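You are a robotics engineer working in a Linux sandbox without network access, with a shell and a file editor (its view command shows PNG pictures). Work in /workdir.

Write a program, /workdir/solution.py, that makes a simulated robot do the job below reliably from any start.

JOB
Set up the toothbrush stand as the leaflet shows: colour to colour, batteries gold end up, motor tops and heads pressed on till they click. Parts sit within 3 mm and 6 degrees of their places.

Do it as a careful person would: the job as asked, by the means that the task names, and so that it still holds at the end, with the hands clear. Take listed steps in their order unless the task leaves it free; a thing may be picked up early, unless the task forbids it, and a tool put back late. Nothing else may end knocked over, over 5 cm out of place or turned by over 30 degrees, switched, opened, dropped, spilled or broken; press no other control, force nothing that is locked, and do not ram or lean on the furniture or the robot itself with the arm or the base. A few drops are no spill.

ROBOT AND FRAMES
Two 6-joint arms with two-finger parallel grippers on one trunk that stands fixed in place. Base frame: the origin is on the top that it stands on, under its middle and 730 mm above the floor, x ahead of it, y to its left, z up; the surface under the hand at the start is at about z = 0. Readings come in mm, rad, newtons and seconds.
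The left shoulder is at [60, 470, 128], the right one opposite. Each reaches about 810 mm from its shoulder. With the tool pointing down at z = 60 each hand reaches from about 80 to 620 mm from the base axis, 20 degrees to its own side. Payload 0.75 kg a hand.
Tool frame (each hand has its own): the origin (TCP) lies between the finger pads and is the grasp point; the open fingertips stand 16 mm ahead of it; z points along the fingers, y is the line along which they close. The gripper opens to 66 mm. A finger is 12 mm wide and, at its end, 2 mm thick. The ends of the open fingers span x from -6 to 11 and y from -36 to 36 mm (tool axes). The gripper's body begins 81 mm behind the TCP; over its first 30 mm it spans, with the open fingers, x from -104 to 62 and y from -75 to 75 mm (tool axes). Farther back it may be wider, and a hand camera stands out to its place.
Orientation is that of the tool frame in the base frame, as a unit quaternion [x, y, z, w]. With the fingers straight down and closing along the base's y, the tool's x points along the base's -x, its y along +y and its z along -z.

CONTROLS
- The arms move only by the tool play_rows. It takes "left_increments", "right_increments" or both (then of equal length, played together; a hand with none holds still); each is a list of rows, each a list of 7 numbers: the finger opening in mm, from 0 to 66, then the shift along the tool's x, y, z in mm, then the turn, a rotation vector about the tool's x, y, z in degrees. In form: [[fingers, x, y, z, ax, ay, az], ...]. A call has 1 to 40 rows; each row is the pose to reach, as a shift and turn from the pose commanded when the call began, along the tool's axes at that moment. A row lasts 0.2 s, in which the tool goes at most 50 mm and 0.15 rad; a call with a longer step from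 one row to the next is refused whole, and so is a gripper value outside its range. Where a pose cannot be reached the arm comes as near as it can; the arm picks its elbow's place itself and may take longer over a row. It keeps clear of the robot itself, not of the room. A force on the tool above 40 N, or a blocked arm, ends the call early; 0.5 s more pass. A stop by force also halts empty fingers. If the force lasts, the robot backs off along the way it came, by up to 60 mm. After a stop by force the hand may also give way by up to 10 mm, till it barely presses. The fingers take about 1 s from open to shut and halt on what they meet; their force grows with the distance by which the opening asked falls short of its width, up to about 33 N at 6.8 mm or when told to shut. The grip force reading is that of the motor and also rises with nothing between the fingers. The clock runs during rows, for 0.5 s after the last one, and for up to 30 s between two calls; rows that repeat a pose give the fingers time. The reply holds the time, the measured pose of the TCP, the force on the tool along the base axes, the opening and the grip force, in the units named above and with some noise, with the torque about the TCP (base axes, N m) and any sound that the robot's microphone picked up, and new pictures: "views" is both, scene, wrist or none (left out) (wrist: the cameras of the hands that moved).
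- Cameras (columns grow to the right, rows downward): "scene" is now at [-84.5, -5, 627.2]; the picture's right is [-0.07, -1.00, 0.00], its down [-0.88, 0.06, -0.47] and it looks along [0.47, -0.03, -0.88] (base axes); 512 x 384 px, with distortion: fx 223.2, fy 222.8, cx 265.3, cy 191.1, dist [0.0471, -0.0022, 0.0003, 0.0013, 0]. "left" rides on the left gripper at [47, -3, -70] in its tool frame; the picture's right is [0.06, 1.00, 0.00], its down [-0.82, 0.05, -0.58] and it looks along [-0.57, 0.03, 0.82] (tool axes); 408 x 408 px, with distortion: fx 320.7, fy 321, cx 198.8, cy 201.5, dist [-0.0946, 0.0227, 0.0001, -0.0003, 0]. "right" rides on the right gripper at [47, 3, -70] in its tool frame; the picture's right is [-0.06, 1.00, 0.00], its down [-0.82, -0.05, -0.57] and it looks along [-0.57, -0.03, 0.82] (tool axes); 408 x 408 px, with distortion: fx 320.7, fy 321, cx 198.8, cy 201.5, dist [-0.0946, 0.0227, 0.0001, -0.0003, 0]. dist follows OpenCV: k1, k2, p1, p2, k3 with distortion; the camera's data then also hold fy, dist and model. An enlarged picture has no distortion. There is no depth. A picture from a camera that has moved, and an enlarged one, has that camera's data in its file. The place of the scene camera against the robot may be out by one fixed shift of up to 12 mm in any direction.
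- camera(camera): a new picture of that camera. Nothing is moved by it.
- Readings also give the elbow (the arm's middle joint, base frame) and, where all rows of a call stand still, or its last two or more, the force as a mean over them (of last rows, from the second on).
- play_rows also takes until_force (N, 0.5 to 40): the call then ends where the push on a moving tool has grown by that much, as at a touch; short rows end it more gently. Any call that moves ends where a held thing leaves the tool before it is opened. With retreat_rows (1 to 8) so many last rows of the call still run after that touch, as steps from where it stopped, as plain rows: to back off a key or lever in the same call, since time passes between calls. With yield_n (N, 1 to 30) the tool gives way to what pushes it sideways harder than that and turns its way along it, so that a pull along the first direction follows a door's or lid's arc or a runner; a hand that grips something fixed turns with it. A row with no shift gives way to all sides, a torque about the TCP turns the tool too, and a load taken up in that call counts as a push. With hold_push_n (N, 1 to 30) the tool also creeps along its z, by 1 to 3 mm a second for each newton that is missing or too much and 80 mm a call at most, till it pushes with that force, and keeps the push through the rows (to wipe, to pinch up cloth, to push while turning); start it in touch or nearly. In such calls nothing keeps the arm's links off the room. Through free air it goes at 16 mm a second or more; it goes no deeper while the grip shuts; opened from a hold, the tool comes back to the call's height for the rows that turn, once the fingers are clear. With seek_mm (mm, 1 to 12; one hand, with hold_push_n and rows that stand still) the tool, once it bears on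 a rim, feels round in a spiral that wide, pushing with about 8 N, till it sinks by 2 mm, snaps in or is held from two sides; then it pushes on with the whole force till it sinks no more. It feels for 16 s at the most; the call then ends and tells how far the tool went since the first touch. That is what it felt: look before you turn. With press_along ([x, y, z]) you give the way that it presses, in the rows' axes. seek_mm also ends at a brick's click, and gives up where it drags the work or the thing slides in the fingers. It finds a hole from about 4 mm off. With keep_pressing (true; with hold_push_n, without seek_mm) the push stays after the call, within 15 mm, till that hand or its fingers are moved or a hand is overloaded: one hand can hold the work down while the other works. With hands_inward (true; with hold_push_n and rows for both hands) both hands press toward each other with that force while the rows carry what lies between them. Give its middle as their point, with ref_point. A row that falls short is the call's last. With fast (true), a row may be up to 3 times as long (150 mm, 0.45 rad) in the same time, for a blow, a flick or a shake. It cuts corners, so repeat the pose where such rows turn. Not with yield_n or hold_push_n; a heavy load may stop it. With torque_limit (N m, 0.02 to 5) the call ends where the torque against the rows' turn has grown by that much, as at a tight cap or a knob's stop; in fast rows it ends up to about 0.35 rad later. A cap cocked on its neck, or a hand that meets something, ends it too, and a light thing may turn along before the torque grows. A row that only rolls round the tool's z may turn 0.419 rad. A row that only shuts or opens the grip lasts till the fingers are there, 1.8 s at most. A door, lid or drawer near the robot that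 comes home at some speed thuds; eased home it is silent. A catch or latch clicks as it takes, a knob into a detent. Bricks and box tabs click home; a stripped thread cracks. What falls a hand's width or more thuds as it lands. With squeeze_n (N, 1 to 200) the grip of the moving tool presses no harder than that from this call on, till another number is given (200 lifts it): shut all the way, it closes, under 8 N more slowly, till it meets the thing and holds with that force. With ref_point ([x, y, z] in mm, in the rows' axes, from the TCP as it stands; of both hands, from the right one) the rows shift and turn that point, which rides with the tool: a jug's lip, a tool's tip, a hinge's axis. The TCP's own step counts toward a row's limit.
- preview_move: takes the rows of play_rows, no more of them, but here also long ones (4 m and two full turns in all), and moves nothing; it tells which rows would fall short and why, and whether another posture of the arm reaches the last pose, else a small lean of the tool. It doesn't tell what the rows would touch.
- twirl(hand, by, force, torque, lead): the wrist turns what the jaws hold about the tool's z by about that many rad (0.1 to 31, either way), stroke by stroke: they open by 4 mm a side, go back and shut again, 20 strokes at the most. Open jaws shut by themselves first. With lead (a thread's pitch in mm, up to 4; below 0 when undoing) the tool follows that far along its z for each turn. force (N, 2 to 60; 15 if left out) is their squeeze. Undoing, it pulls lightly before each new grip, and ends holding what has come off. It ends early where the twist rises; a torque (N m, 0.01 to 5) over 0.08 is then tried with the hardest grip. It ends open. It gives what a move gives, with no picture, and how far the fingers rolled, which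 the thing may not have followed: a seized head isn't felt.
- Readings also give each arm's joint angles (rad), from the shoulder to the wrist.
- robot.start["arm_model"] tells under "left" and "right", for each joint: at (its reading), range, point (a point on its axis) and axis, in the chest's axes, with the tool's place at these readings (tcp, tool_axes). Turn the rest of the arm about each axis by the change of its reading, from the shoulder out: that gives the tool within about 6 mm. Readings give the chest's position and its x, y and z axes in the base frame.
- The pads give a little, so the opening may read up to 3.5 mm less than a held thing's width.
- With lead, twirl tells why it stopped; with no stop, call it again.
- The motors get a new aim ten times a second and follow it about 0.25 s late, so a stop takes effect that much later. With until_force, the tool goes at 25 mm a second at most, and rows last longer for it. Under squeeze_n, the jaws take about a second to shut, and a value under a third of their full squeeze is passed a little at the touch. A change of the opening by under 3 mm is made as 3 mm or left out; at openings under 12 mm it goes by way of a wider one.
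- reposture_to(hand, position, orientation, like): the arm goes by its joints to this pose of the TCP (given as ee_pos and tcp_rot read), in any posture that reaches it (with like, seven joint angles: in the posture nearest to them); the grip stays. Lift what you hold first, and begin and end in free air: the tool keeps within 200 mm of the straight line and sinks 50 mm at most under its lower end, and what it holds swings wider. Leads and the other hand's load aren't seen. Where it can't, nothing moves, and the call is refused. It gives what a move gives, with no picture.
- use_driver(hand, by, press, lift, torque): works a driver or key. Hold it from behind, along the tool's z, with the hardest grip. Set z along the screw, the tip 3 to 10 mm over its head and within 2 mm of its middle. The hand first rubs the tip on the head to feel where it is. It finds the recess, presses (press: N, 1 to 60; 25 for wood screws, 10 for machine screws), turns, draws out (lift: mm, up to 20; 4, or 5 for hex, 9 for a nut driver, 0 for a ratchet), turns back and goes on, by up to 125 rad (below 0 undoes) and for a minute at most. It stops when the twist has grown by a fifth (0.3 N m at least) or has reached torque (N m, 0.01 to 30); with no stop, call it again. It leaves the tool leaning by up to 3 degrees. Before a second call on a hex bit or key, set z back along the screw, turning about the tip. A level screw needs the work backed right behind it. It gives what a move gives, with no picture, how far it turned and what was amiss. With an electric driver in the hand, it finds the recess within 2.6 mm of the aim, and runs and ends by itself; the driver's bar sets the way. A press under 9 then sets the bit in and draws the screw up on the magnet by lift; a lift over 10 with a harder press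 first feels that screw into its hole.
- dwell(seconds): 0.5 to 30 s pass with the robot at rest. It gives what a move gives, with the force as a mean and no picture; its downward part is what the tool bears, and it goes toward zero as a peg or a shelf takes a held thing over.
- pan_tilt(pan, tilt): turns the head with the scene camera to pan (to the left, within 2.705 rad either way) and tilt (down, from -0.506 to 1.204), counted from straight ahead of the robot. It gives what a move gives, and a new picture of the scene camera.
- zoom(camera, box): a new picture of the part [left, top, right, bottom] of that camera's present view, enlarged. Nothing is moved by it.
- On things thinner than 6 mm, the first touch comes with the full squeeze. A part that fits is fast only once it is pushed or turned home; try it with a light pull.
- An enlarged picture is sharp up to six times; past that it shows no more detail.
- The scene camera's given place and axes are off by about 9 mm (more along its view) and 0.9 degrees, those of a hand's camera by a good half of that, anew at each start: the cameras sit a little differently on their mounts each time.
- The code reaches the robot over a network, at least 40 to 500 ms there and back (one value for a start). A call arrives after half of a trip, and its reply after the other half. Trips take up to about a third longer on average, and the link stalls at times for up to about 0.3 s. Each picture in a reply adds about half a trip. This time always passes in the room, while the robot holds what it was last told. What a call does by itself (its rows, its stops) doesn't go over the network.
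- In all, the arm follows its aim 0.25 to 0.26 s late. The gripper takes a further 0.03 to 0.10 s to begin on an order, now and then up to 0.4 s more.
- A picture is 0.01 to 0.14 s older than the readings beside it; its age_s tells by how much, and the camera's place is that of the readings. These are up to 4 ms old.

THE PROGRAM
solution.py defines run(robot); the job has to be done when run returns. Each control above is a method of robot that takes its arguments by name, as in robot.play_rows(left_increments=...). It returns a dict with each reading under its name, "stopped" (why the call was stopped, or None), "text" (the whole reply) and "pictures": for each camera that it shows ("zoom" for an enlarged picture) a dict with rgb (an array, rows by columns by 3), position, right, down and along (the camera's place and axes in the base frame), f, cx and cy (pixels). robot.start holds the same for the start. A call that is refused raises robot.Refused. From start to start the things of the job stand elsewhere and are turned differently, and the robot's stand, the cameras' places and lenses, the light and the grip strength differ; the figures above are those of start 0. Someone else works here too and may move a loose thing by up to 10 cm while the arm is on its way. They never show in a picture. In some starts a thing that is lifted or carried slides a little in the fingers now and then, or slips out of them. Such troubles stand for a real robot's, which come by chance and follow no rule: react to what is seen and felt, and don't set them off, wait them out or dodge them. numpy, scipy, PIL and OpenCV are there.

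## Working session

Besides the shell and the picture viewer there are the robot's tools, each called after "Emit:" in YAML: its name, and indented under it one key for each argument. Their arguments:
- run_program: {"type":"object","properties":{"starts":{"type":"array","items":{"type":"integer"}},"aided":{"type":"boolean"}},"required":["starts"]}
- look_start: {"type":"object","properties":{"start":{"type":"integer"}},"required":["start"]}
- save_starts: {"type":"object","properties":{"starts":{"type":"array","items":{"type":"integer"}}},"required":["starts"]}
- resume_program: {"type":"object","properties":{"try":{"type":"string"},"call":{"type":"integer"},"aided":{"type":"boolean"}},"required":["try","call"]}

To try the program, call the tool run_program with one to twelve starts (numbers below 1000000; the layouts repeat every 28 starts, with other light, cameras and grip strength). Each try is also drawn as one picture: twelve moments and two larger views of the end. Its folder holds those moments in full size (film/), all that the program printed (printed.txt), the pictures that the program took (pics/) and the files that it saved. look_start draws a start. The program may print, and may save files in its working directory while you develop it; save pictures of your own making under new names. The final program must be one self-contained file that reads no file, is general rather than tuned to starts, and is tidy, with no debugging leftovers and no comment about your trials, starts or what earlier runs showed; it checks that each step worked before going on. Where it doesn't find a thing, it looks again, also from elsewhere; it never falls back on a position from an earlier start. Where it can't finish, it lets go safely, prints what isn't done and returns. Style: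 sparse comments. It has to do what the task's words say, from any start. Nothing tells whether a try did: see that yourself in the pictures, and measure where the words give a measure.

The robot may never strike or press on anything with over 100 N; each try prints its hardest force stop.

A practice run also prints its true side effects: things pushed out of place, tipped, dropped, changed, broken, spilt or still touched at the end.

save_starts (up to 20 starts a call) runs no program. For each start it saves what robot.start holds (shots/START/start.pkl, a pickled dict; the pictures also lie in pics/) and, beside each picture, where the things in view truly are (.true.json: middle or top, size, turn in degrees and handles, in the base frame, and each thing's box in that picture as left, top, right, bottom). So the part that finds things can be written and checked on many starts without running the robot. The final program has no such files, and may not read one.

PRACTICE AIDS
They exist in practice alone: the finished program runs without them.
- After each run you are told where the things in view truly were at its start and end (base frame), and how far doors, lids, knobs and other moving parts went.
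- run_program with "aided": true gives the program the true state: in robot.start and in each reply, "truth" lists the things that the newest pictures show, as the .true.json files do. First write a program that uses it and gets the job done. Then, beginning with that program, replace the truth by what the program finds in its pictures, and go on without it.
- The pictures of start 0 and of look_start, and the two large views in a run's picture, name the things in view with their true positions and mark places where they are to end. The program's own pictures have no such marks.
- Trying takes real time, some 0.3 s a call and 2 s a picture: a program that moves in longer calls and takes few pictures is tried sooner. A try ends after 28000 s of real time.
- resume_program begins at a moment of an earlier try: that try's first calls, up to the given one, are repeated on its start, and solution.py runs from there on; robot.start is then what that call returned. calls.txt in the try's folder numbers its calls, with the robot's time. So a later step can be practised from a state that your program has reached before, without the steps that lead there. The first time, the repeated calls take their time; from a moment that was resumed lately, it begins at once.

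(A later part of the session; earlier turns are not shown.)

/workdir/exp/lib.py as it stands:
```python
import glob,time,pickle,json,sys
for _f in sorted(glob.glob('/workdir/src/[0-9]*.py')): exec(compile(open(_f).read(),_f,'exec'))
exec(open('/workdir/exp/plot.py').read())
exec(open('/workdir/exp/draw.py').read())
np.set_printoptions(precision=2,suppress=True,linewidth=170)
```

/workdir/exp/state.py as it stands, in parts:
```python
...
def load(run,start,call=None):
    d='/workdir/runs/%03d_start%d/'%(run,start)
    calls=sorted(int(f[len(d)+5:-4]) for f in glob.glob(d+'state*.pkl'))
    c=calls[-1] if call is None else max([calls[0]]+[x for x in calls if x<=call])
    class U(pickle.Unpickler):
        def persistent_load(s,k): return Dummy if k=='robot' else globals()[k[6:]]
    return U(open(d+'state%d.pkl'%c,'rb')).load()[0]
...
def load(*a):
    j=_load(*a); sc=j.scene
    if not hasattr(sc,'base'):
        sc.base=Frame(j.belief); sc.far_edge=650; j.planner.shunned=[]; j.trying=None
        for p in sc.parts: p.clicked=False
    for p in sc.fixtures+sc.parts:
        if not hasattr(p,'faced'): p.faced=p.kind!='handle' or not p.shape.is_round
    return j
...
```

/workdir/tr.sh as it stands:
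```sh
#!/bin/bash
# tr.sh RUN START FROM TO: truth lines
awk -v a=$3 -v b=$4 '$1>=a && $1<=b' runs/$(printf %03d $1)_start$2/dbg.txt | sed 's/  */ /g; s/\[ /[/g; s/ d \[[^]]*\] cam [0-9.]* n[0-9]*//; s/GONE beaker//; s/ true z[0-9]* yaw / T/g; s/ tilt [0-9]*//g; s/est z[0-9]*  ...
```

```bash
cd /workdir && sed -n 300,352p src/09_job.py; cat exp/e10.py; cat exp/t_yaw.py; cat /tmp/t8.py; cat res.sh
```

```text
    def lower(self, hand, place, entry):
        """Lowers the held part to the pose that place() gives, which it enters by `entry`."""
        part, aside = hand.held, np.zeros(3)
        within, zoom = (1.0, 1.0) if entry and part.kind == "head" else (1.8, 1.3)

        def tool(height):
            return moved(place(), aside) @ pose(p=EZ * height) @ inverse(part.local)

        def off():
            return difference(moved(place(), aside), part.pose())

        def hover():
            for _ in range(6):
                if np.hypot(*off()[:2]) > 10 or np.linalg.norm(off()[3:]) > 12 * DEG:
                    self.travel(hand, tool(entry + 25), hand.opening)
                    self.confirm(hand, part)
                hand.drive(hand.line(tool(entry + 6)), 0.3)
                self.confirm(hand, part, zoom, np.zeros(3))
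                note(' hover', off() / spread(1, 1))  #D
                miss = max(np.hypot(*off()[:2]) / within, np.linalg.norm(off()[3:]) / (1.5 * DEG))
                if miss < 1:
                    break
            if miss > 4:
                raise Trouble("the " + part.name + " cannot be lined up")

        self.travel(hand, tool(entry + 25), hand.opening)
        self.confirm(hand, part)
        for attempt in range(7):
            aside = turn(EZ * 2.4 * attempt) @ EX * (within + 0.6) * (attempt > 1)
            hover()
            hand.drive(hand.line(tool(entry - 8 if entry else -2)), 0.15, free=False)
            note(' entered', off() / spread(1, 1), hand.force)  #D
            if not entry:
                return
            if off()[2] > entry - 4 and part.kind not in SNAPPING:
                wiggle = moved(tool(entry - 7), np.vstack([CIRCLE[::30] * 4, -EZ]))
                hand.drive(hand.solve(wiggle), 0.1, free=False)
                note(' wiggled', off() / spread(1, 1), hand.force)  #D
            if off()[2] < entry - 2 and np.hypot(*off()[:2]) < 4.5:
                hand.drive(hand.line(tool(1 if part.kind == "battery" else -2)), 0.2, free=False)
                note(' down', off() / spread(1, 1), hand.force)  #D
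                if part.kind == "head":
                    self.confirm(hand, part)
                    note(' seen down', off() / spread(1, 1))  #D
                deep = entry - 4 if part.kind in SNAPPING else min(entry - 4, 5 + 2 * attempt)
                straight = np.hypot(*off()[:2]) < 6 and np.hypot(*off()[3:5]) < 6 * DEG
                if part.clicked or off()[2] < deep and (straight or part.kind != "head"):
                    return
            hand.drive(hand.line(moved(hand.pose(), EZ * (entry + 6 - off()[2]))), 0.3)
            self.seat(part)[0].loosen(spread([0.3, 0.3, 0], [0.3, 0.3, 0.3]))
        raise Trouble("the " + part.name + " does not go in")

def run(robot):
    def f():
        job=restore(robot,'/workdir/runs/027_start30/state991.pkl' if robot.start['t']>1650 else '/workdir/runs/027_start32/state740.pkl',0)
        for p in job.scene.parts:
            if p.kind=='head':
                tried=[]
                for k in range(4):
                    hand,T=job.planner.viewpoint(point(p.pose(),p.spot),-p.pose()[:3,0],job.busy,tried)
                    job.travel(hand,T,66); tried.append(T); job.look(hand,p)
                    h=job.part('handle',p.colour)
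                    for q,z,at in ((p,2.5,None),(p,4,EZ*52),(h,2.5,EZ*BUTTON_Z)):
                        view=hand.view(point(q.pose(),q.shape.middle if at is None else at),z); dump_look(job.scene,view,hand,q); note('  v%d'%snap(job.scene,view),'zoom',z)
        job.park()
    guarded(f)
exec(open('/workdir/exp/replay.py').read())
import re,sys
from multiprocessing import Pool
def cases(run):
    f=open(run+'/log.pkl','rb'); truth=[None]
    while 1:
        try: name,k,r=pickle.load(f)
        except EOFError: break
        t=r.get('truth'); truth.append(t['things'] if isinstance(t,dict) else t)
    for l in open(run+'/dbg.txt'):
        m=re.match(r'(\d+) +v(\d+) ',l)
        if m and int(m[1])>380: yield run+'/l%03d.pkl'%int(m[2]),truth[int(m[1])]
def work(c):
    f,truth=c; out=[]
    sc,v,t=look_of(f)
    if any(p.state=='held' for p in sc.parts) or v.f>340: return out
    sc.track(v,sc.stand)
    for h in sc.parts:
        tr=[x for x in truth if h.colour and x['name'].startswith(h.colour) and x['name'].endswith(h.kind)]
        if h.kind not in('head','handle') or not tr or h.state=='lost' or sc.stand.distance(h.pose()[None,:3,3])[0]>140 or abs(tr[0]['centre'][2]-(55 if h.kind=='handle' else 174))>5: continue
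        T=inverse(v.camera.pose())@h.pose(); others=sc.solids(v,h)
        mask,area=visible_skin(v,h.shape,T,others)
        if area[mask].sum()<150: continue
        prior=sc.belief.doubt(v.camera,h)+np.diag(spread(0.3,[.3,.3,4])**2)
        fit=sc.measure(v,h,T,prior,others)
        if not fit: continue
        T=fit[0]; eye=inverse(T)[:3,3]-EZ*(BUTTON_Z if h.kind=='handle' else BRUSH_Z)
        true=tr[0]['yaw']+90; S=inverse(sc.stand.pose())@v.camera.pose()
        tip=apply(T,h.shape.corners[h.shape.corners[:,2]>1.6*h.shape.middle[2]])
        score=(button_scores if h.kind=='handle' else tuft_scores)(v,h,T,others); best=score.argmax()
        ang=best-180+np.average(wrap(np.arange(360)-best,360),weights=np.maximum(score-0.85*score[best],0)+1e-12)
        H,y=fit[1]; sig=np.sqrt(np.linalg.inv(H.T@H+np.linalg.inv(prior+np.diag(spread(0,[0,0,40])**2)))[5,5])/DEG
        out.append(dict(f=f,kind=h.kind,colour=h.colour,edge=yaw_of(S@T)/DEG-true,tuft=yaw_of(S@T)/DEG+ang-true,score=score[best],far=np.linalg.norm(eye),az=wrap(np.arctan2(eye[1],eye[0])/DEG-180,360),el=np.arcsin(unit(eye)[2])/DEG,clear=in_sight(v,tip,others).mean(),found=fit[2],sig=sig,target=h is t,state=h.state))
    return out
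if __name__=='__main__':
    C=[c for run in sorted(glob.glob('/workdir/runs/027_*')) for c in cases(run)]
    with Pool(2) as p: R=sum(p.map(work,C,4),[])
    pickle.dump(R,open('/workdir/exp/yaws.pkl','wb')); print(len(C),len(R))
import pickle,numpy as np
R=pickle.load(open('/workdir/exp/yaws.pkl','rb'))
def st(v): v=np.array(v); return 'n%3d m%5.1f sd%4.1f max%4.1f'%(len(v),v.mean(),v.std(),np.abs(v).max()) if len(v) else 'n  0'+' '*23
H=[r for r in R if r['kind']=='head' and r['far']>125]
print('head by az (clear>.85, far>125): edge | tuft(score>.3)')
for a,b in((-180,-120),(-120,-60),(-60,-40),(-40,-20),(-20,-7),(-7,7),(7,20),(20,40),(40,60),(60,120),(120,180)):
    S=[r for r in H if a<=r['az']<b]
    print(a,b,st([r['edge'] for r in S if r['clear']>.85]),'|',st([r['tuft'] for r in S if r['score']>.3]))
for c in('red','yellow','green','blue'):
    S=[r for r in H if r['colour']==c and abs(r['az'])<40]
    print(c,st([r['edge'] for r in S if r['clear']>.85]),'|',st([r['tuft'] for r in S if r['score']>.3]))
for a,b in((0,40),(40,50),(50,60),(60,70),(70,90)):
    S=[r for r in H if a<=r['el']<b and abs(r['az'])<60]
    print('el',a,b,st([r['edge'] for r in S if r['clear']>.85]),'|',st([r['tuft'] for r in S if r['score']>.3]))
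for s in sorted({r['f'][14:25] for r in H}):
    S=[r for r in H if s in r['f'] and abs(r['az'])<60]
    print(s,st([r['edge'] for r in S if r['clear']>.85]),'|',st([r['tuft'] for r in S if r['score']>.3]))
H=[r for r in R if r['kind']=='handle']
print('handle')
for a,b in((-90,-60),(-60,-40),(-40,-20),(-20,-7),(-7,7),(7,20),(20,40),(40,60),(60,90)):
    S=[r for r in H if a<=r['az']<b]
    print(a,b,st([r['edge'] for r in S]),'|',st([r['tuft'] for r in S if r['score']>.3]))
#!/bin/bash
# res.sh RUN START CALL [steps]: builds a resume program
cat > exp/e9.py <<EOF
def run(robot):
    def f():
        job=restore(robot,'/workdir/runs/$(printf %03d $1)_start$2/state$3.pkl',$3)
        traced(job) if 'T'=='$5' else 0; left=[${4:-999}]; step=job.step
        def limited():
            left[0]-=1
            return left[0]>=0 and step()
        job.step=limited
        global checkpoint
        real=checkpoint
        def checkpoint(job,part):
            del job.step; real(job,part); job.step=limited
        job.work(); job.park(); summary(job)
    guarded(f)
EOF
python3 build.py debug trace e9
```

Emit:
resume_program:
  try: "027_start30"
  call: 991
  aided: true

```text
start 30: the program ran to its end; ended at 1832 s after 88 calls; force stops 0; side effects: none; picture: runs/030_start30/film.png
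truly, at the start (base frame, mm): red brush handle middle [313.0, 252.0, 47.0], turned 116.0 degrees; black brush battery middle [377.0, 329.0, 33.0], turned -142.0 degrees; yellow brush handle middle [273.0, 444.0, 13.0], turned -179.0 degrees; black brush battery middle [271.0, 293.0, 33.0], turned 81.0 degrees; green brush handle middle [429.0, 114.0, 13.0], turned 27.0 degrees; black brush battery middle [384.0, 382.0, 33.0], turned -26.0 degrees; blue brush handle middle [314.0, 324.0, 47.0], turned -45.0 degrees; black brush battery middle [236.0, 254.0, 33.0], turned 86.0 degrees; orange rinse beaker middle [432.0, 253.0, 46.0], turned -154.0 degrees; teal toothpaste tube middle [363.0, -235.0, 63.0], turned -165.0 degrees; red motor top middle [385.0, -327.0, 21.0], turned 175.0 degrees; red brush head middle [247.0, -310.0, 41.0], turned -94.0 degrees; yellow motor top middle [343.0, -302.0, 21.0], turned 64.0 degrees; yellow brush head middle [250.0, -256.0, 41.0], turned -94.0 degrees; green motor top middle [466.0, -109.0, 13.0], turned -170.0 degrees; green brush head middle [254.0, -202.0, 41.0], turned -94.0 degrees
truly, at the end (base frame, mm): red brush handle middle [291.0, 111.0, 55.0], turned -95.0 degrees; yellow brush handle middle [291.0, 57.0, 55.0], turned -91.0 degrees; green brush handle middle [291.0, 3.0, 55.0], turned -93.0 degrees; blue brush handle middle [291.0, -50.0, 55.0], turned -88.0 degrees; orange rinse beaker middle [353.0, 85.0, 54.0], turned -163.0 degrees; teal toothpaste tube middle [353.0, -25.0, 71.0], turned -89.0 degrees; red motor top middle [291.0, 111.0, 124.0], turned 73.0 degrees; red brush head middle [289.0, 111.0, 171.0], turned -79.0 degrees; yellow motor top middle [291.0, 57.0, 124.0], turned -161.0 degrees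; yellow brush head middle [311.0, 156.0, 6.0], turned -105.0 degrees; green motor top middle [291.0, 3.0, 124.0], turned 37.0 degrees; green brush head middle [290.0, 3.0, 171.0], turned -84.0 degrees; blue motor top middle [291.0, -50.0, 124.0], turned -97.0 degrees; blue brush head middle [289.0, -50.0, 171.0], turned -92.0 degrees; brush handle board middle [335.0, 290.0, 10.0], turned -90.0 degrees; brush head board middle [324.0, -234.0, 11.0], turned -93.0 degrees
```

```bash
cd /workdir && cat exp/replay.py; sed -n 1,330p src/06_scene.py
```

```text
exec(open('/workdir/exp/lib.py').read())
from PIL import Image
DEBUG=0
def note(*a):
    if DEBUG: print(*a)
def picture(f):
    p=json.load(open(f[:-4]+'.json')); p['rgb']=np.array(Image.open(f).convert('RGB')); return p
START=pickle.load(open('/workdir/shots/0/start.pkl','rb'))
def new_scene(camera):
    B=Belief(); return Scene(B,Frame(B,None,camera,spread(8,.8)),[])
def survey_of(run):
    fs=sorted(glob.glob(run+'/pics/*.png')); k=[i for i,f in enumerate(fs) if f.endswith('scene.png')][1]
    wide=picture(fs[k]); zs=[]
    for f in fs[k+1:]:
        if 'zoom' not in f: break
        p=picture(f)
        if np.abs(np.subtract(p['position'],wide['position'])).max()>1 or len(zs)==12: break
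        zs.append(p)
    M=np.zeros((1080,1952,3),np.float32); c=np.array([976,540.])
    for p in zs:
        s=1100/p['f']
        L=cv2.warpAffine(np.float32(p['rgb'])+1,np.array([[s,0,c[0]-s*p['cx']],[0,s,c[1]-s*p['cy']]]),(1952,1080),flags=cv2.INTER_LINEAR,borderValue=(np.nan,)*3)
        new=~np.isnan(L[...,0]); sh=new&(M[...,0]>0); M[new]=L[new]*(M[sh].mean(0)/L[sh].mean(0) if sh.sum()>200 else 1)
    sc=new_scene(seen_from(wide)); return sc,View(sc.head,np.uint8(M.clip(0,255)),1100,c)
def look_of(f):
    d=pickle.load(open(f,'rb')); sc=new_scene(d['camera']); sc.head.put(None,d['camera']); sc.top=np.array([[0,0,-1.]])
    for t,(state,faced,T,P) in zip(sc.fixtures+sc.parts,d['things']):
        t.state=state; t.put(None,d['camera']@T); A=adjoint(t.local); sc.belief.P[t.slot,t.slot]=A@P@A.T
        if state=='set': t.parent=Frame(sc.belief); t.parent.state='loose'
        t.faced=faced
        if t.kind=='handle' and faced: t.shape=handle_shape(t.key,True)
    for t in sc.parts:
        if t.state=='held':
            F=d['camera']@d['fingers'][0][1]; hand=Frame(sc.belief,None,F); t.hang_on(hand); sc.head.hang_on(hand)
    old=sc.solids; sc.solids=lambda v,but: old(v,but)+[(fingers_shape(round(o,1)),T) for o,T in d['fingers']]
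    return sc,View(sc.head,cv2.imdecode(d['rgb'],1),d['f'],d['centre']),(sc.fixtures+sc.parts)[d['target']]
def overlay(sc,v,k=1,only=None):
    im=canvas(v,k)
    for th in only or sc.known(): draw(im,v,th.shape,inverse(v.camera.pose())@th.pose(),sc.solids(v,th),k=k)
    return im
def closeup(f,size=400,mm=22,at=None,thing=None,track=True,edges=True):
    sc,v,t=look_of(f); t=t if thing is None else [x for x in sc.known() if x.name==thing][0]
    r=sc.track(v,t) if track else None
    T=inverse(v.camera.pose())@t.pose(); p=point(T,t.shape.middle if at is None else at); u=v.project(p); k=size/2/(mm*v.f/p[2])
    M=np.array([[k,0,size/2-k*u[0]],[0,k,size/2-k*u[1]]]); im=cv2.warpAffine(canvas(v),M,(size,size),flags=cv2.INTER_CUBIC)
    if edges:
        for q in v.project(apply(T,model_edges(v,t.shape,T,sc.solids(v,t))[0]))*k+M[:,2]: cv2.circle(im,tuple(int(a+.5) for a in q),1,(255,0,255),-1)
    cv2.putText(im,'%s %s'%(f[-7:-4],r),(3,14),0,.5,(255,255,0)); return im
# The things on the table: finding them in a picture and following them.

CIRCLE = about(EZ, np.arange(360) * DEG)[..., 0]
PAD = np.array([3.5, 0, 12])  # where the fingers pinch, in the tool frame


def block_distance(block, points):
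    kind, middle, size = block
    x, y, z = np.moveaxis(points - middle, -1, 0)
    if kind == "post":
        r0, r1, height = size
        gaps = [np.hypot(x, y) - r0 - (r1 - r0) * np.clip(z / height + 0.5, 0, 1),
                np.abs(z) - height / 2]
    elif kind == "box":
        gaps = [np.abs(x) - size[0], np.abs(y) - size[1], np.abs(z) - size[2]]
    else:
        run, half, height = size
        gaps = [((np.abs(x) - run) * height + z * run) / np.hypot(height, run), np.abs(y) - half,
                z - height]
    gaps = np.array(gaps)
    return np.sqrt((np.maximum(gaps, 0) ** 2).sum(0)) + np.minimum(gaps.max(0), 0)


class Thing(Frame):
    """`key` is the colour by which it is sought, `spot` a place on it with that colour.

    The state is "lost", "loose", "held" or "set"; `girth` rows are (z, radius) along its axis.
    """

    def __init__(self, belief, kind, shape, key, spot, girth=(), colour=None):
        super().__init__(belief)
        self.kind, self.shape, self.key, self.spot = kind, shape, key, np.array(spot, float)
        self.girth = np.array(girth, float).reshape(-1, 2)
        self.colour = colour
        self.name = f"{colour} {kind}" if colour else kind
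        self.state = "lost"
        self.faced, self.unseen = kind != "handle", np.ones(360, bool)
        self.turns, self.shunned, self.clicked = 0, [], False

    def forget_front(self):
        """Its front has to be seen anew; until then a handle has a round model."""
        self.faced, self.unseen = False, np.ones(360, bool)
        if self.kind == "handle":
            self.shape = handle_shape(self.key)

    def slip(self):
        """How much it may have moved unnoticed, and about which of its points."""
        turning = 6 * (not self.shape.is_round)
        if not len(self.girth):
            return spread([4, 4, 0], [0, 0, 2]), np.eye(4)
        if self.state == "set":
            play = 0.3 if self.parent.state == "set" else 1.5
            return spread([play / 2, play / 2, 0.5], [play, play, turning]), np.eye(4)
        if self.state == "held":
            return spread([3, 0.7, 3], [2, 7, turning * 20 / self.girth[0, 1]]), self.pinch()
        return spread(4, [6, 6, turning]), pose(p=self.shape.middle)

    def pinch(self):
        """In a held part: the frame on its axis between the pads, with y from pad to pad."""
        return pose(frame(EZ, np.cross(self.local[1, :3], EZ)), EZ * point(inverse(self.local), PAD)[2])

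    def distance(self, points):
        local = apply(inverse(self.pose()), points)
        return np.min([block_distance(block, local) for block in self.shape.blocks], 0)

    def beads(self):
        """Spheres along the axis that fill the thing: middles and radii."""
        z, radius = self.girth.T
        at = np.linspace(z[0] + radius[0], z[-1] - radius[-1], 8)
        return at[:, None] * EZ, np.interp(at, z, radius)

    def rests(self, rng, count, upright):
        """Random rotations in which it may rest."""
        if not len(self.girth):
            return about(EZ, rng.uniform(-18, 18, count) * DEG)
        lean = rng.choice([90.0, 55.0, 180.0], count, p=[0.5, 0.43, 0.07]) * (not upright)
        lean[lean == 55] = rng.uniform(15, 120, (lean == 55).sum())
        heading, roll = rng.uniform(0, 2 * np.pi, (2, count))
        return about(EZ, heading) @ about(EY, lean * DEG) @ about(EZ, roll)


class Scene:
    def __init__(self, belief, head, arms):
        self.belief, self.head, self.arms = belief, head, arms
        self.base, self.top, self.far_edge = Frame(belief), None, np.inf
        self.stand = Thing(belief, "stand", stand_shape(), YELLOW, (SOCKET_X, ROW["yellow"], 36))
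        self.boards = [Thing(belief, "board", board_shape(*size), BOARD, (0, 0, BOARD_Z))
                       for size in ((13, 20), (2.5, 22))]
        self.leaflet = Thing(belief, "leaflet", leaflet_shape(), WHITE, (12, 0, 36))
        self.fixtures = [self.stand, self.leaflet] + self.boards
        self.parts = [
            Thing(belief, "beaker", beaker_shape(), ORANGE, EZ * 40, [(0, 24), (75, 28)]),
            Thing(belief, "tube", tube_shape(), TEAL, EZ * 60, [(0, 14), (45, 13), (110, 2)])]
        for kind, shape, z, girth in (("handle", handle_shape, 51, [(0, 13), (78, 13)]),
                                      ("top", top_shape, 15, [(0, 13), (33, 13), (47, 5), (59, 2)]),
                                      ("head", head_shape, 8, [(0, 6.5), (45, 4), (66, 6.5)])):
            self.parts += [Thing(belief, kind, shape(colour), colour, EZ * z, girth, name)
                           for name, colour in COLOURS.items()]
        cell = battery_shape()
        self.parts += [Thing(belief, "battery", cell, GOLD, EZ * 42, [(0, 7), (50, 7)])
                       for _ in COLOURS]

    def known(self, but=()):
        return [t for t in self.fixtures + self.parts if t.state != "lost" and t not in but]

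    def find_table(self, view):
        """The outline of the table top, as far as the view shows it."""
        wood = AGREEMENT[:, [WOOD, BOARD]].max(1)[view.cell[::4, ::4]] > 0.2
        wood = cv2.morphologyEx(np.uint8(wood), cv2.MORPH_OPEN, np.ones((7, 7), np.uint8))
        _, blob, boxes, _ = cv2.connectedComponentsWithStats(wood)
        large = boxes[:, 4] > 0.1 * wood.sum()
        camera = view.camera.pose()
        rays = view.rays(np.argwhere(large[blob] & (blob > 0))[::7, ::-1] * 4) @ camera[:3, :3].T
        rays = rays[rays[:, 2] < -0.2]
        hull = ConvexHull((camera[:3, 3] - rays * camera[2, 3] / rays[:, 2:])[:, :2])
        self.top, self.far_edge = hull.equations, max(hull.max_bound[0] - 25, 620)

    def on_table(self, points, margin=0):
        return (points[..., :2] @ self.top[:, :2].T + self.top[:, 2]).max(-1) < -margin

    def ground(self, points, margin=0, slope=1e9):
        """The height of the flat top under each point."""
        z = np.zeros(points.shape[:-1])
        for thing in self.boards + [self.stand]:
            if thing.state != "lost":
                _, _, size = thing.shape.blocks[0]
                local = apply(inverse(thing.pose()), points)
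                inside = (size[:2] + margin - np.abs(local[..., :2])).min(-1)
                z = np.maximum(z, np.minimum(inside * slope, 2 * size[2]))
        return z

    def solids(self, view, but):
        """All else that may stand in the view, with its pose in the camera."""
        to_camera = inverse(view.camera.pose())
        solids = [(t.shape, to_camera @ t.pose()) for t in self.known([but])]
        return solids + [solid for arm in self.arms for solid in arm.solids(view.camera)]

    def take_in(self, view, thing, fit, others):
        shape, (T, (H, y), _) = thing.shape, fit
        far = np.linalg.norm(point(T, shape.middle))
        ray = pose(frame(inverse(T)[:3, 3] - shape.middle, EX), shape.middle)
        slack = adjoint(ray) * spread(0.1 + far * np.array([4e-4, 4e-4, 0.3 / shape.radius]),
                                      0.1 + 10 / shape.radius)
        if thing in self.parts and not shape.is_round:
            tip = apply(T, shape.corners[shape.corners[:, 2] > 1.6 * shape.middle[2]])
            telling = {"tube": True, "head": abs(unit(inverse(T)[:2, 3])[0]) < 0.85}.get(thing.kind)
            clear = telling and in_sight(view, tip, others).mean() > 0.85 \
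                and (far > 135 or not isinstance(thing.parent, Thing))
            slack = np.c_[slack, spread(0, [0, 0, 0.5 + far / 300 if clear else 40])]
        self.belief.fuse(view.camera, thing, T, H, y, np.eye(len(y)) + H @ slack @ slack.T @ H.T)
        if thing in self.parts and thing.state == "loose" and thing.parent is None:
            self.keep_above_ground(thing, ray)
        if thing.kind == "handle" or thing.kind == "head" and thing.state != "held":
            self.read_front(view, thing, others)

    def keep_above_ground(self, part, ray):
        """Lifts a part that seems sunk into its ground, mostly along the line of sight `ray`."""
        for _ in range(2):
            T = part.pose()
            points = apply(T, part.shape.corners)
            gaps = points[:, 2] - self.ground(points, -5, 1)
            if gaps.min() > -0.7:
                return
            part.loosen(spread([0, 0, -gaps.min()], 0), ray)
            H = np.r_[T[2, :3], np.cross(part.shape.corners[gaps.argmin()], T[2, :3])][None]
            self.belief.fuse(self.base, part, T, H, -gaps.min(keepdims=True), np.eye(1) * 0.7 ** 2)

    def see_fingers(self, view, arm):
        """Fits the empty fingers, which tells how the camera sits on the hand. True if seen."""
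        T, shape = inverse(arm.camera.local), fingers_shape(round(arm.opening, 1))
        prior = self.belief.doubt(arm.camera, arm)
        start = align(view, shape, T, prior)
        fit = fit_edges(view, shape, T, prior, start, [], 8)
        if not fit or fit[2] < 0.75:
            return False
        H, y = fit[1]
        slack = H * spread([0.3, 0.1, 0.3], 0.2)
        self.belief.fuse(arm.camera, arm, fit[0], H, y, np.eye(6) + slack @ slack.T)
        return True

    def measure(self, view, thing, T, prior, others):
        """A fit of the thing near T that the picture bears out, or None."""
        shape, start = thing.shape, T
        mask, _ = visible_skin(view, shape, T, others)
        J = view.slopes(T, shape.skin[0][mask][::10]).reshape(-1, 6)
        blur = np.sqrt(2 * np.mean((J @ prior * J).sum(1))) if len(J) else 0
        if blur > 3:
            start = align(view, shape, T, prior, mask)
        fit = fit_edges(view, shape, T, prior, start, others, int(np.clip(2 * blur, 3, 6)))
        return fit if borne_out(view, shape, fit, others) else None

    def track_held(self, view, part):
        """The same as track() for a part in the fingers, which may have slid or rolled."""
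        T = inverse(view.camera.pose()) @ part.pose()
        shape, others = part.shape, self.solids(view, part)
        shaded, maps = view.in_shade(), edge_maps(view)
        prior, (slip, about) = self.belief.doubt(view.camera, part), part.slip()

        def widened(sigma):
            return prior + (adjoint(about) * sigma) @ (adjoint(about) * sigma).T

        def rating(at):
            return outline_rating(view, maps, shape, at, others)

        def best_fit(starts, allowed):
            fits = [fit_edges(shaded, shape, T, allowed, start, others, 3) for start in starts]
            return max(((rating(fit[0])(fit[0]), fit) for fit in fits if borne_out(shaded, shape, fit, others)),
                       key=lambda pair: pair[0], default=(0, None))

        step = np.r_[slip[:5], slip[5] / 6]
        rolls = T @ flat(0, 0, step[5] * np.arange(-11, 12, 2.0)[:, None]) if step[5] else [T]
        starts = sorted((best_pose(at, widened(step), rating(at), 480) for at in rolls), key=lambda pair: -pair[1])
        merit, fit = best_fit([T, best_pose(T, prior, rating(T), 480)[0]], prior)
        merit *= bool(fit) and surprise(fit, T, prior) < 25
        wide_merit, wide = best_fit([start for start, _ in starts[:3]], widened(slip))
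        if DEBUG: print('held %.2f/%.2f'%(merit,wide_merit),wide and (difference(T,wide[0])/spread(1,1)).round(),wide and '%.2f %d'%(wide[2],surprise(wide,T,prior)))  #D
        if wide and wide[2] > 0.65 and wide_merit > merit + 0.035:
            merit, fit = wide_merit, wide
            if surprise(wide, T, prior) > 12:
                part.loosen(slip * max(1, np.sqrt(surprise(wide, T, widened(slip)))), about)
        if merit:
            self.take_in(view, part, fit, others)
            return True
        return False if self.has_gone(view, part) else None

    def track(self, view, thing, keen=False):
        """True if seen, False if it should be seen and is not there, None if the view can't tell.

        Where the expected pose fits badly (if keen: less than well), a slip is allowed for.
        """
        if thing.state == "held":
            return self.track_held(view, thing) if view.camera.parent is thing.parent else None
        T = inverse(view.camera.pose()) @ thing.pose()
        shape, others = thing.shape, self.solids(view, thing)
        mask, area = visible_skin(view, shape, T, others)
        share = mask.sum() / max((area > 0).sum(), 1)
        if area[mask].sum() < 150 or share < (0.25 if thing in self.parts else 0.03):
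            return None
        prior = self.belief.doubt(view.camera, thing)
        fit = self.measure(view, thing, T, prior, others)
        if fit and surprise(fit, T, prior) > 25:
            fit = None
        if share > 0.35 and (fit is None or keen and fit[2] < 0.85):
            slip, about = thing.slip()
            A = adjoint(about) * slip
            wide = self.measure(view, thing, T, prior + A @ A.T, others)
            if wide and wide[2] > max(0.65, fit[2] + 0.1 if fit else 0):
                excess = surprise(wide, T, prior + A @ A.T)
                if excess < 12:
                    fit = wide
                    if surprise(wide, T, prior) > 12:
                        thing.loosen(slip * max(1, np.sqrt(excess)), about)
        if fit:
            self.take_in(view, thing, fit, others)
            return True
        return False if self.has_gone(view, thing) else None

    def has_gone(self, view, thing):
        """Whether the view shows the bare background where the thing should be."""
        shape, T = thing.shape, inverse(view.camera.pose()) @ thing.pose()
        mask, _ = visible_skin(view, shape, T, self.solids(view, thing))
        key = BLACK if thing.key == GOLD else thing.key
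        keyed = (shape.skin[2] == key) & not_glancing(shape, T, 0.2)
        mask &= keyed
        agree = AGREEMENT[view.cells_at(view.project(apply(T, shape.skin[0][mask])))]
        bare = agree[:, [WOOD, BOARD] + [WHITE] * (thing.key != GOLD)].max(1) > 0.3
        return mask.sum() > max(10, 0.4 * keyed.sum()) and bare.mean() > 0.6 \
            and (agree[:, key] > 0).mean() < 0.25

    def observe(self, view, target=None):
        """Follows the things in the view, the surest first. Returns the outcome for each."""
        eye = view.camera.pose()[:3, 3]

        def rank(thing):
            far = np.linalg.norm(point(thing.pose(), thing.shape.middle) - eye)
            return thing is not self.stand, thing.kind == "battery", far / thing.shape.radius

        things = sorted(self.known([self.leaflet] + self.boards), key=rank)
        return {thing: self.track(view, thing, thing is target) for thing in things}

    def read_front(self, view, part, others):
        """Measures where round a part its button or its bristles are, or notes where they are not."""
        T = inverse(view.camera.pose()) @ part.pose()
        eye = inverse(T)[:3, 3] - EZ * BUTTON_Z
        size = view.f / np.linalg.norm(eye) * np.hypot(*unit(eye)[:2])
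        if size < 0.5:
            return
        score = (button_scores if part.kind == "handle" else tuft_scores)(view, part, T, others)
        best = score.argmax()
        part.unseen &= score > -0.3
        half_hidden = not (score[best - 12] and score[best - 348])
        if half_hidden or score[best] < (0.55 if part.faced and abs(best - 180) > 25 else 0.3):
            return
        angle = best - 180 + np.average(wrap(np.arange(360) - best, 360),
                                        weights=np.maximum(score - 0.85 * score[best], 0))
        sigma = (2.7 + 0.7 / size - 2 * unit(eye[:2]) @ CIRCLE[best, :2]) / score[best] * DEG
        sigma *= 0.7 if part.kind == "head" else 0.9
        measured = T @ flat(0, 0, angle * DEG)
        if part.shape.is_round:
            part.local = part.local @ inverse(T) @ measured
            part.loosen(spread(0, [0, 0, 20]))
            part.shape = handle_shape(part.key, True)
        elif (angle * DEG / 2.5) ** 2 > sigma ** 2 + self.belief.doubt(view.camera, part)[5, 5]:
            part.loosen(spread(0, [0, 0, angle]))
        part.faced = True
        if part.parent and (sigma < 2.5 * DEG or abs(angle) > 8): note('   button', part.name, 'yaw %.1f (%.1f) sigma %.1f score %.2f off %d' % (yaw_of(view.camera.pose() @ measured) / DEG - 90, angle, sigma / DEG, score[best], wrap(best - np.arctan2(eye[1], eye[0]) / DEG, 360)))  #D
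        self.belief.fuse(view.camera, part, measured, np.eye(6)[5:] / sigma, np.zeros(1), np.eye(1))

    def unexplained(self, view):
        """The view's cells, changed so that what known things account for counts for no other."""
        camera, (width, height) = view.camera.pose(), view.size
        rays = view.rays(np.mgrid[:width:4, :height:4].T + 1.5) @ camera[:3, :3].T
        top = self.on_table(camera[:3, 3] - rays * camera[2, 3] / np.minimum(rays[..., 2:], -0.01), 8)
        cell = np.where(top.repeat(4, 0).repeat(4, 1)[:height, :width], view.cell, BLANK)
        fixed = [thing.shape for thing in self.fixtures]
        for shape, T in self.solids(view, None):
            for low, high, colours in zip(shape.low, shape.high, shape.colour):
                seen = apply(T, np.vstack([low, high]))
                if seen[:, 2].min() < 10 or shape in fixed[2:]:
                    continue
                hull = cv2.convexHull(np.int32(view.project(seen).clip(-9999, 9999).round()))
                corner, end = (v[0].clip(0, view.size) for v in (hull.min(0), hull.max(0)))
                if (end <= corner).any():
                    continue
                mask = np.zeros((end - corner)[::-1], np.uint8)
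                cv2.fillConvexPoly(mask, hull - np.int32(corner), 1)
                at = tuple((np.argwhere(mask) + corner[::-1]).T)
                own = view.cell[at]
                hidden = (AGREEMENT[own, colours[0]] > -0.5) & (cell[at] != BLANK)
                if shape not in fixed or colours[0] not in (WHITE, OTHER):
```

```bash
cd /workdir && ./tr.sh 27 30 900 1300 | cut -c1-260 | tail -40; cat runs/030_start30/dbg.txt | head -40
```

```text
922 TR yellow push top -159/1 head -88/0 est -90.3 -90.6 handle -89.0
922 press 14 [0.9 1.3 -1.4 1.5 1. -0.2] [3.6 -4.5 16. ]
924 TR yellow set_grip top -159/0 head -88/1 est -90.3 -90.5 handle -89.0
926 v294 True handle T-89 e-90.7 | head T-88 e-90.4
926 SET yellow head [0.2 0. 0.3 -0. ] True
927 ===== stand 1275s
940 survey 295 missing []
942 v296 True 
942 searched seat [1.2 -2.5 0.5 1.7]
944 v297 True 
947 v298 True handle T-93 e-93.8
949 v299 True handle T-96 e-95.3
951 v300 True handle T-93 e-93.8 | head T-87 e-88.7
953 v301 True handle T-93 e-93.7 | head T-87 e-88.5
955 v302 True handle T-93 e-93.7 | head T-87 e-88.4
958 v303 None handle T-93 e-93.7 | head T-87 e-88.4
960 v304 True handle T-89 e-90.0 | head T-88 e-87.5
962 v305 True handle T-89 e-90.0 | head T-88 e-87.7
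965 v306 True handle T-89 e-90.1 | head T-88 e-88.0
967 v307 True handle T-96 e-95.0 | head T-86 e-88.7
969 v308 True handle T-88 e-88.6
971 v309 True handle T-88 e-88.5
971 REVIEW [('tube', '1.6', '0.6'), ('red handle', '-3.4', '1.0'), ('yellow handle', '0.1', '0.8'), ('green handle', '-4
971 ===== green handle 1330s
971 plan green handle cost 2.1 right at 56 room 7.4
973 v310 True handle T-96 e-95.2
973 plan green handle cost 2.0 right at 56 room 7.4
975 v311 True handle T-96 e-95.4
977 v312 True handle T-96 e-95.3
978 TR green before top 34/0 head -86/0 est -95.3 -88.7 handle -96.0
980 TR green set_grip top 34/0 head -86/0 est -95.3 -88.7 handle -96.0
980 closed 24.7 want 26.0 32.8
981 v313 True handle T-96 e-95.9
983 TR green drive top 36/0 head -84/0 est -94.1 -87.4 handle -94.0
983 twisted [0.6 -0.9 0.1 -0.2 0. -0.4]
985 TR green set_grip top 36/0 head -84/0 est -94.1 -87.4 handle -94.0
989 v314 True handle T-94 e-95.0
989 TWISTED green handle [-4.8 1.7] [-4.5 2.1]
991 ===== stand 1354s
991 time 1354
2    button red head yaw -79.7 (8.9) sigma 1.0 score 0.74 off 9
2    button red handle yaw -94.7 (-0.9) sigma 2.1 score 0.79 off -6
2   v315 True d [ 0.3 -0.2  0.9 -0.1  0.   8.7] cam 1.0 n10 GONE yellow head handle true z55 yaw -95 tilt 0 est z54 yaw -93.9 tilt 0 | head true z171 yaw -79 tilt 0 est z171 yaw -80.0 tilt 0
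3   v316 zoom 2.5
4   v317 zoom 4
5   v318 zoom 2.5
7    button red head yaw -79.0 (1.0) sigma 1.2 score 0.74 off -5
7   v319 True d [-0.3 -0.2  0.3 -0.  -0.   0.4] cam 0.5 n9 GONE yellow head handle true z55 yaw -95 tilt 0 est z54 yaw -94.0 tilt 0 | head true z171 yaw -79 tilt 0 est z171 yaw -79.6 tilt 0
8   v320 zoom 2.5
9   v321 zoom 4
10   v322 zoom 2.5
12   v323 True d [ 0.3  0.6 -0.3  0.   0.1  0.1] cam 0.9 n4 handle true z55 yaw -95 tilt 0 est z54 yaw -94.0 tilt 0 | head true z171 yaw -79 tilt 0 est z171 yaw -79.6 tilt 0
13   v324 zoom 2.5
14   v325 zoom 4
15   v326 zoom 2.5
17    button red head yaw -77.5 (2.1) sigma 2.0 score 0.68 off 56
17   v327 True d [-0.2 -0.8  0.7 -0.  -0.1  0.2] cam 0.8 n11 GONE yellow head handle true z55 yaw -95 tilt 0 est z54 yaw -94.0 tilt 0 | head true z171 yaw -79 tilt 0 est z171 yaw -79.3 tilt 0
18   v328 zoom 2.5
19   v329 zoom 4
20   v330 zoom 2.5
22    button red handle yaw -95.3 (-1.3) sigma 2.4 score 0.82 off -35
22   v331 False d [-0.1  0.5  0.4  0.   0.1 -0. ] cam 0.7 n12 GONE yellow head handle true z55 yaw -91 tilt 0 est z54 yaw -90.3 tilt 0 | head true z6 yaw -105 tilt 90 est z171 yaw -88.0 tilt 0
23   v332 zoom 2.5
24   v333 zoom 4
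25   v334 zoom 2.5
27    button yellow handle yaw -91.7 (-1.4) sigma 2.1 score 0.81 off -4
27    button red handle yaw -95.3 (-1.2) sigma 2.3 score 0.84 off -36
27   v335 False d [-0.1 -0.   0.1  0.  -0.  -0. ] cam 0.1 n12 GONE yellow head handle true z55 yaw -91 tilt 0 est z54 yaw -90.4 tilt 0 | head true z6 yaw -105 tilt 90 est z171 yaw -88.0 tilt 0
28   v336 zoom 2.5
29   v337 zoom 4
30   v338 zoom 2.5
33    button green head yaw -85.7 (0.4) sigma 1.6 score 0.72 off -37
33    button red head yaw -81.1 (-1.7) sigma 2.4 score 0.66 off -59
33   v339 False d [ 0.2  0.9  0.3  0.  -0.1  0.1] cam 0.7 n10 GONE yellow head handle true z55 yaw -91 tilt 0 est z54 yaw -90.5 tilt 0 | head true z6 yaw -105 tilt 90 est z171 yaw -88.0 tilt 0
34   v340 zoom 2.5
35   v341 zoom 4
36   v342 zoom 2.5
39    button red head yaw -77.4 (1.9) sigma 1.9 score 0.69 off 49
39   v343 False d [ 0.4 -0.2  0.3 -0.1 -0.1  0. ] cam 0.2 n12 GONE yellow head handle true z55 yaw -91 tilt 0 est z54 yaw -90.5 tilt 0 | head true z6 yaw -105 tilt 90 est z171 yaw -88.0 tilt 0
40   v344 zoom 2.5
```

```bash
cd /workdir && sed -e 's/ or v.f>340//' -e 's/int(m\[1\])>380/1/' -e "s#runs/027_\*#runs/030_*#" -e 's/out.append(dict(f=f,/out.append(dict(f=f,zoom=v.f\/320,/' -e 's/yaws.pkl/yaws2.pkl/' exp/t_yaw.py > exp/t_yaw2.py && time python3 exp/t_yaw2.py && cat > /tmp/t9.py <<'E'
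import pickle,numpy as np
R=pickle.load(open('/workdir/exp/yaws2.pkl','rb'))
for r in R:
    if r['target']: print(r['f'][-7:-4],r['colour'][:3],r['kind'],'z%.1f far%4d az%5d el%3d clear%.2f edge%6.1f (sig %.1f) tuft%6.1f (%.2f) found %.2f'%(r['zoom'],r['far'],r['az'],r['el'],r['clear'],r['edge'],r['sig'],r['tuft'],r['score'],r['found']))
E
python3 /tmp/t9.py
```

```text
64 192
315 red head z0.9 far 117 az   -3 el 35 clear1.00 edge  -5.8 (sig 2.5) tuft   0.2 (0.73) found 0.98
316 red head z2.4 far 117 az   -9 el 34 clear1.00 edge   0.0 (sig 0.8) tuft  -0.2 (0.74) found 0.92
317 red head z4.0 far 116 az   -7 el 35 clear1.00 edge  -1.1 (sig 0.5) tuft  -0.2 (0.68) found 1.00
318 red handle z2.4 far 215 az    5 el 64 clear0.26 edge   1.5 (sig 40.2) tuft   0.3 (0.89) found 1.00
319 red head z0.9 far 154 az    7 el 38 clear1.00 edge  -1.3 (sig 8.4) tuft   1.0 (0.64) found 0.97
320 red head z2.4 far 160 az    6 el 40 clear1.00 edge  -0.2 (sig 0.7) tuft   0.6 (0.80) found 0.99
321 red head z4.0 far 160 az    6 el 40 clear1.00 edge  -1.1 (sig 0.4) tuft   0.4 (0.78) found 1.00
322 red handle z2.4 far 260 az   20 el 62 clear0.27 edge   1.4 (sig 40.2) tuft   0.3 (0.89) found 1.00
323 red head z0.9 far 110 az   53 el 55 clear1.00 edge  -1.2 (sig 0.7) tuft  -0.9 (0.55) found 0.99
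324 red head z2.4 far 111 az   53 el 55 clear1.00 edge  -1.2 (sig 0.3) tuft  -1.9 (0.75) found 0.96
325 red head z4.0 far 112 az   53 el 55 clear1.00 edge  -0.8 (sig 0.2) tuft  -2.3 (0.75) found 0.94
326 red handle z2.4 far 225 az   68 el 74 clear0.24 edge   1.4 (sig 40.2) tuft  -0.2 (0.03) found 0.98
327 red head z0.9 far 115 az  -56 el 34 clear1.00 edge   1.8 (sig 1.5) tuft  -0.3 (0.64) found 0.96
328 red head z2.4 far 116 az  -57 el 33 clear1.00 edge   3.0 (sig 0.4) tuft  -0.1 (0.77) found 0.95
329 red head z4.0 far 116 az  -57 el 34 clear1.00 edge   3.0 (sig 0.3) tuft   0.0 (0.76) found 0.96
330 red handle z2.4 far 214 az  -39 el 63 clear0.27 edge   1.4 (sig 40.2) tuft   0.6 (0.93) found 0.97
334 yel handle z2.4 far 219 az    1 el 64 clear0.19 edge   1.1 (sig 40.2) tuft   0.4 (0.39) found 0.93
338 yel handle z2.4 far 215 az    2 el 63 clear0.24 edge   1.0 (sig 40.2) tuft  -0.6 (0.47) found 0.93
342 yel handle z2.4 far 270 az   62 el 60 clear0.22 edge  -2.0 (sig 1.6) tuft   0.0 (0.63) found 0.96
346 yel handle z2.4 far 260 az  -57 el 62 clear0.26 edge   0.9 (sig 40.2) tuft   0.5 (0.69) found 1.00
347 gre head z0.9 far 108 az    5 el 32 clear1.00 edge  -8.8 (sig 4.2) tuft  -0.1 (0.23) found 0.88
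348 gre head z2.4 far 118 az   -2 el 35 clear1.00 edge  -1.5 (sig 0.6) tuft  -0.7 (0.78) found 0.93
349 gre head z4.0 far 118 az   -2 el 35 clear1.00 edge  -1.2 (sig 0.4) tuft  -0.8 (0.75) found 1.00
350 gre handle z2.4 far 217 az    4 el 63 clear0.24 edge   0.2 (sig 40.2) tuft  -0.9 (0.33) found 1.00
351 gre head z0.9 far 174 az    7 el 39 clear1.00 edge  -0.1 (sig 6.5) tuft  -0.2 (0.75) found 1.00
352 gre head z2.4 far 172 az    5 el 39 clear1.00 edge   1.7 (sig 1.0) tuft   0.2 (0.73) found 0.97
353 gre head z4.0 far 172 az    6 el 39 clear1.00 edge   0.5 (sig 0.8) tuft   0.4 (0.71) found 1.00
354 gre handle z2.4 far 270 az   16 el 60 clear0.24 edge   0.1 (sig 40.2) tuft  -0.2 (0.87) found 1.00
355 gre head z0.9 far 161 az  -50 el 38 clear1.00 edge   1.8 (sig 1.9) tuft   0.1 (0.53) found 0.92
356 gre head z2.4 far 160 az  -50 el 39 clear1.00 edge   1.4 (sig 0.5) tuft  -2.0 (0.61) found 0.96
357 gre head z4.0 far 160 az  -50 el 39 clear1.00 edge   1.6 (sig 0.3) tuft  -0.6 (0.68) found 0.82
358 gre handle z2.4 far 258 az  -39 el 61 clear0.24 edge   0.2 (sig 40.2) tuft  -0.1 (0.93) found 0.88
359 gre head z0.9 far 171 az   53 el 39 clear1.00 edge  -0.3 (sig 1.8) tuft  -0.9 (0.73) found 0.98
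360 gre head z2.4 far 171 az   53 el 39 clear1.00 edge  -1.0 (sig 0.5) tuft   0.3 (0.71) found 0.96
361 gre head z4.0 far 171 az   53 el 39 clear1.00 edge  -0.7 (sig 0.3) tuft  -0.0 (0.75) found 0.95
362 gre handle z2.4 far 269 az   64 el 60 clear0.24 edge  -2.7 (sig 1.7) tuft  -0.5 (0.58) found 0.93
363 blu head z0.9 far 130 az    0 el 35 clear1.00 edge  -0.5 (sig 3.0) tuft   0.3 (0.71) found 0.94
364 blu head z2.4 far 130 az    0 el 35 clear1.00 edge  -1.3 (sig 0.6) tuft   0.7 (0.74) found 0.94
365 blu head z4.0 far 130 az    0 el 35 clear1.00 edge  -1.4 (sig 0.4) tuft   0.3 (0.72) found 1.00
366 blu handle z2.4 far 227 az   -4 el 62 clear0.21 edge   0.2 (sig 40.2) tuft   0.3 (0.95) found 0.98
367 blu head z0.9 far 130 az    0 el 35 clear1.00 edge   1.1 (sig 3.8) tuft   0.3 (0.73) found 0.93
368 blu head z2.4 far 131 az    2 el 35 clear1.00 edge  -1.3 (sig 0.6) tuft   0.4 (0.73) found 0.96
369 blu head z4.0 far 131 az    2 el 35 clear1.00 edge  -1.0 (sig 0.3) tuft   0.6 (0.73) found 1.00
370 blu handle z2.4 far 228 az   -3 el 62 clear0.24 edge   0.2 (sig 40.2) tuft   0.4 (0.95) found 0.97
371 blu head z0.9 far 161 az  -57 el 39 clear1.00 edge   1.6 (sig 1.6) tuft  -4.1 (0.37) found 0.96
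372 blu head z2.4 far 162 az  -57 el 39 clear1.00 edge   1.6 (sig 0.5) tuft   0.6 (0.59) found 0.98
373 blu head z4.0 far 162 az  -56 el 39 clear1.00 edge   1.2 (sig 0.3) tuft   0.5 (0.62) found 0.93
374 blu handle z2.4 far 261 az  -59 el 62 clear0.26 edge   0.2 (sig 40.2) tuft  -0.8 (0.66) found 0.99
375 blu head z0.9 far 129 az   61 el 34 clear1.00 edge  -1.3 (sig 1.3) tuft   0.4 (0.62) found 0.88
376 blu head z2.5 far 130 az   61 el 34 clear1.00 edge  -1.5 (sig 0.4) tuft  -0.7 (0.63) found 0.97
377 blu head z4.0 far 130 az   61 el 34 clear1.00 edge  -1.1 (sig 0.3) tuft  -1.3 (0.68) found 0.95
378 blu handle z2.4 far 227 az   55 el 62 clear0.24 edge   0.2 (sig 40.2) tuft   1.2 (0.73) found 0.95
real	0m10.771s
user	0m19.436s
sys	0m0.247s
```

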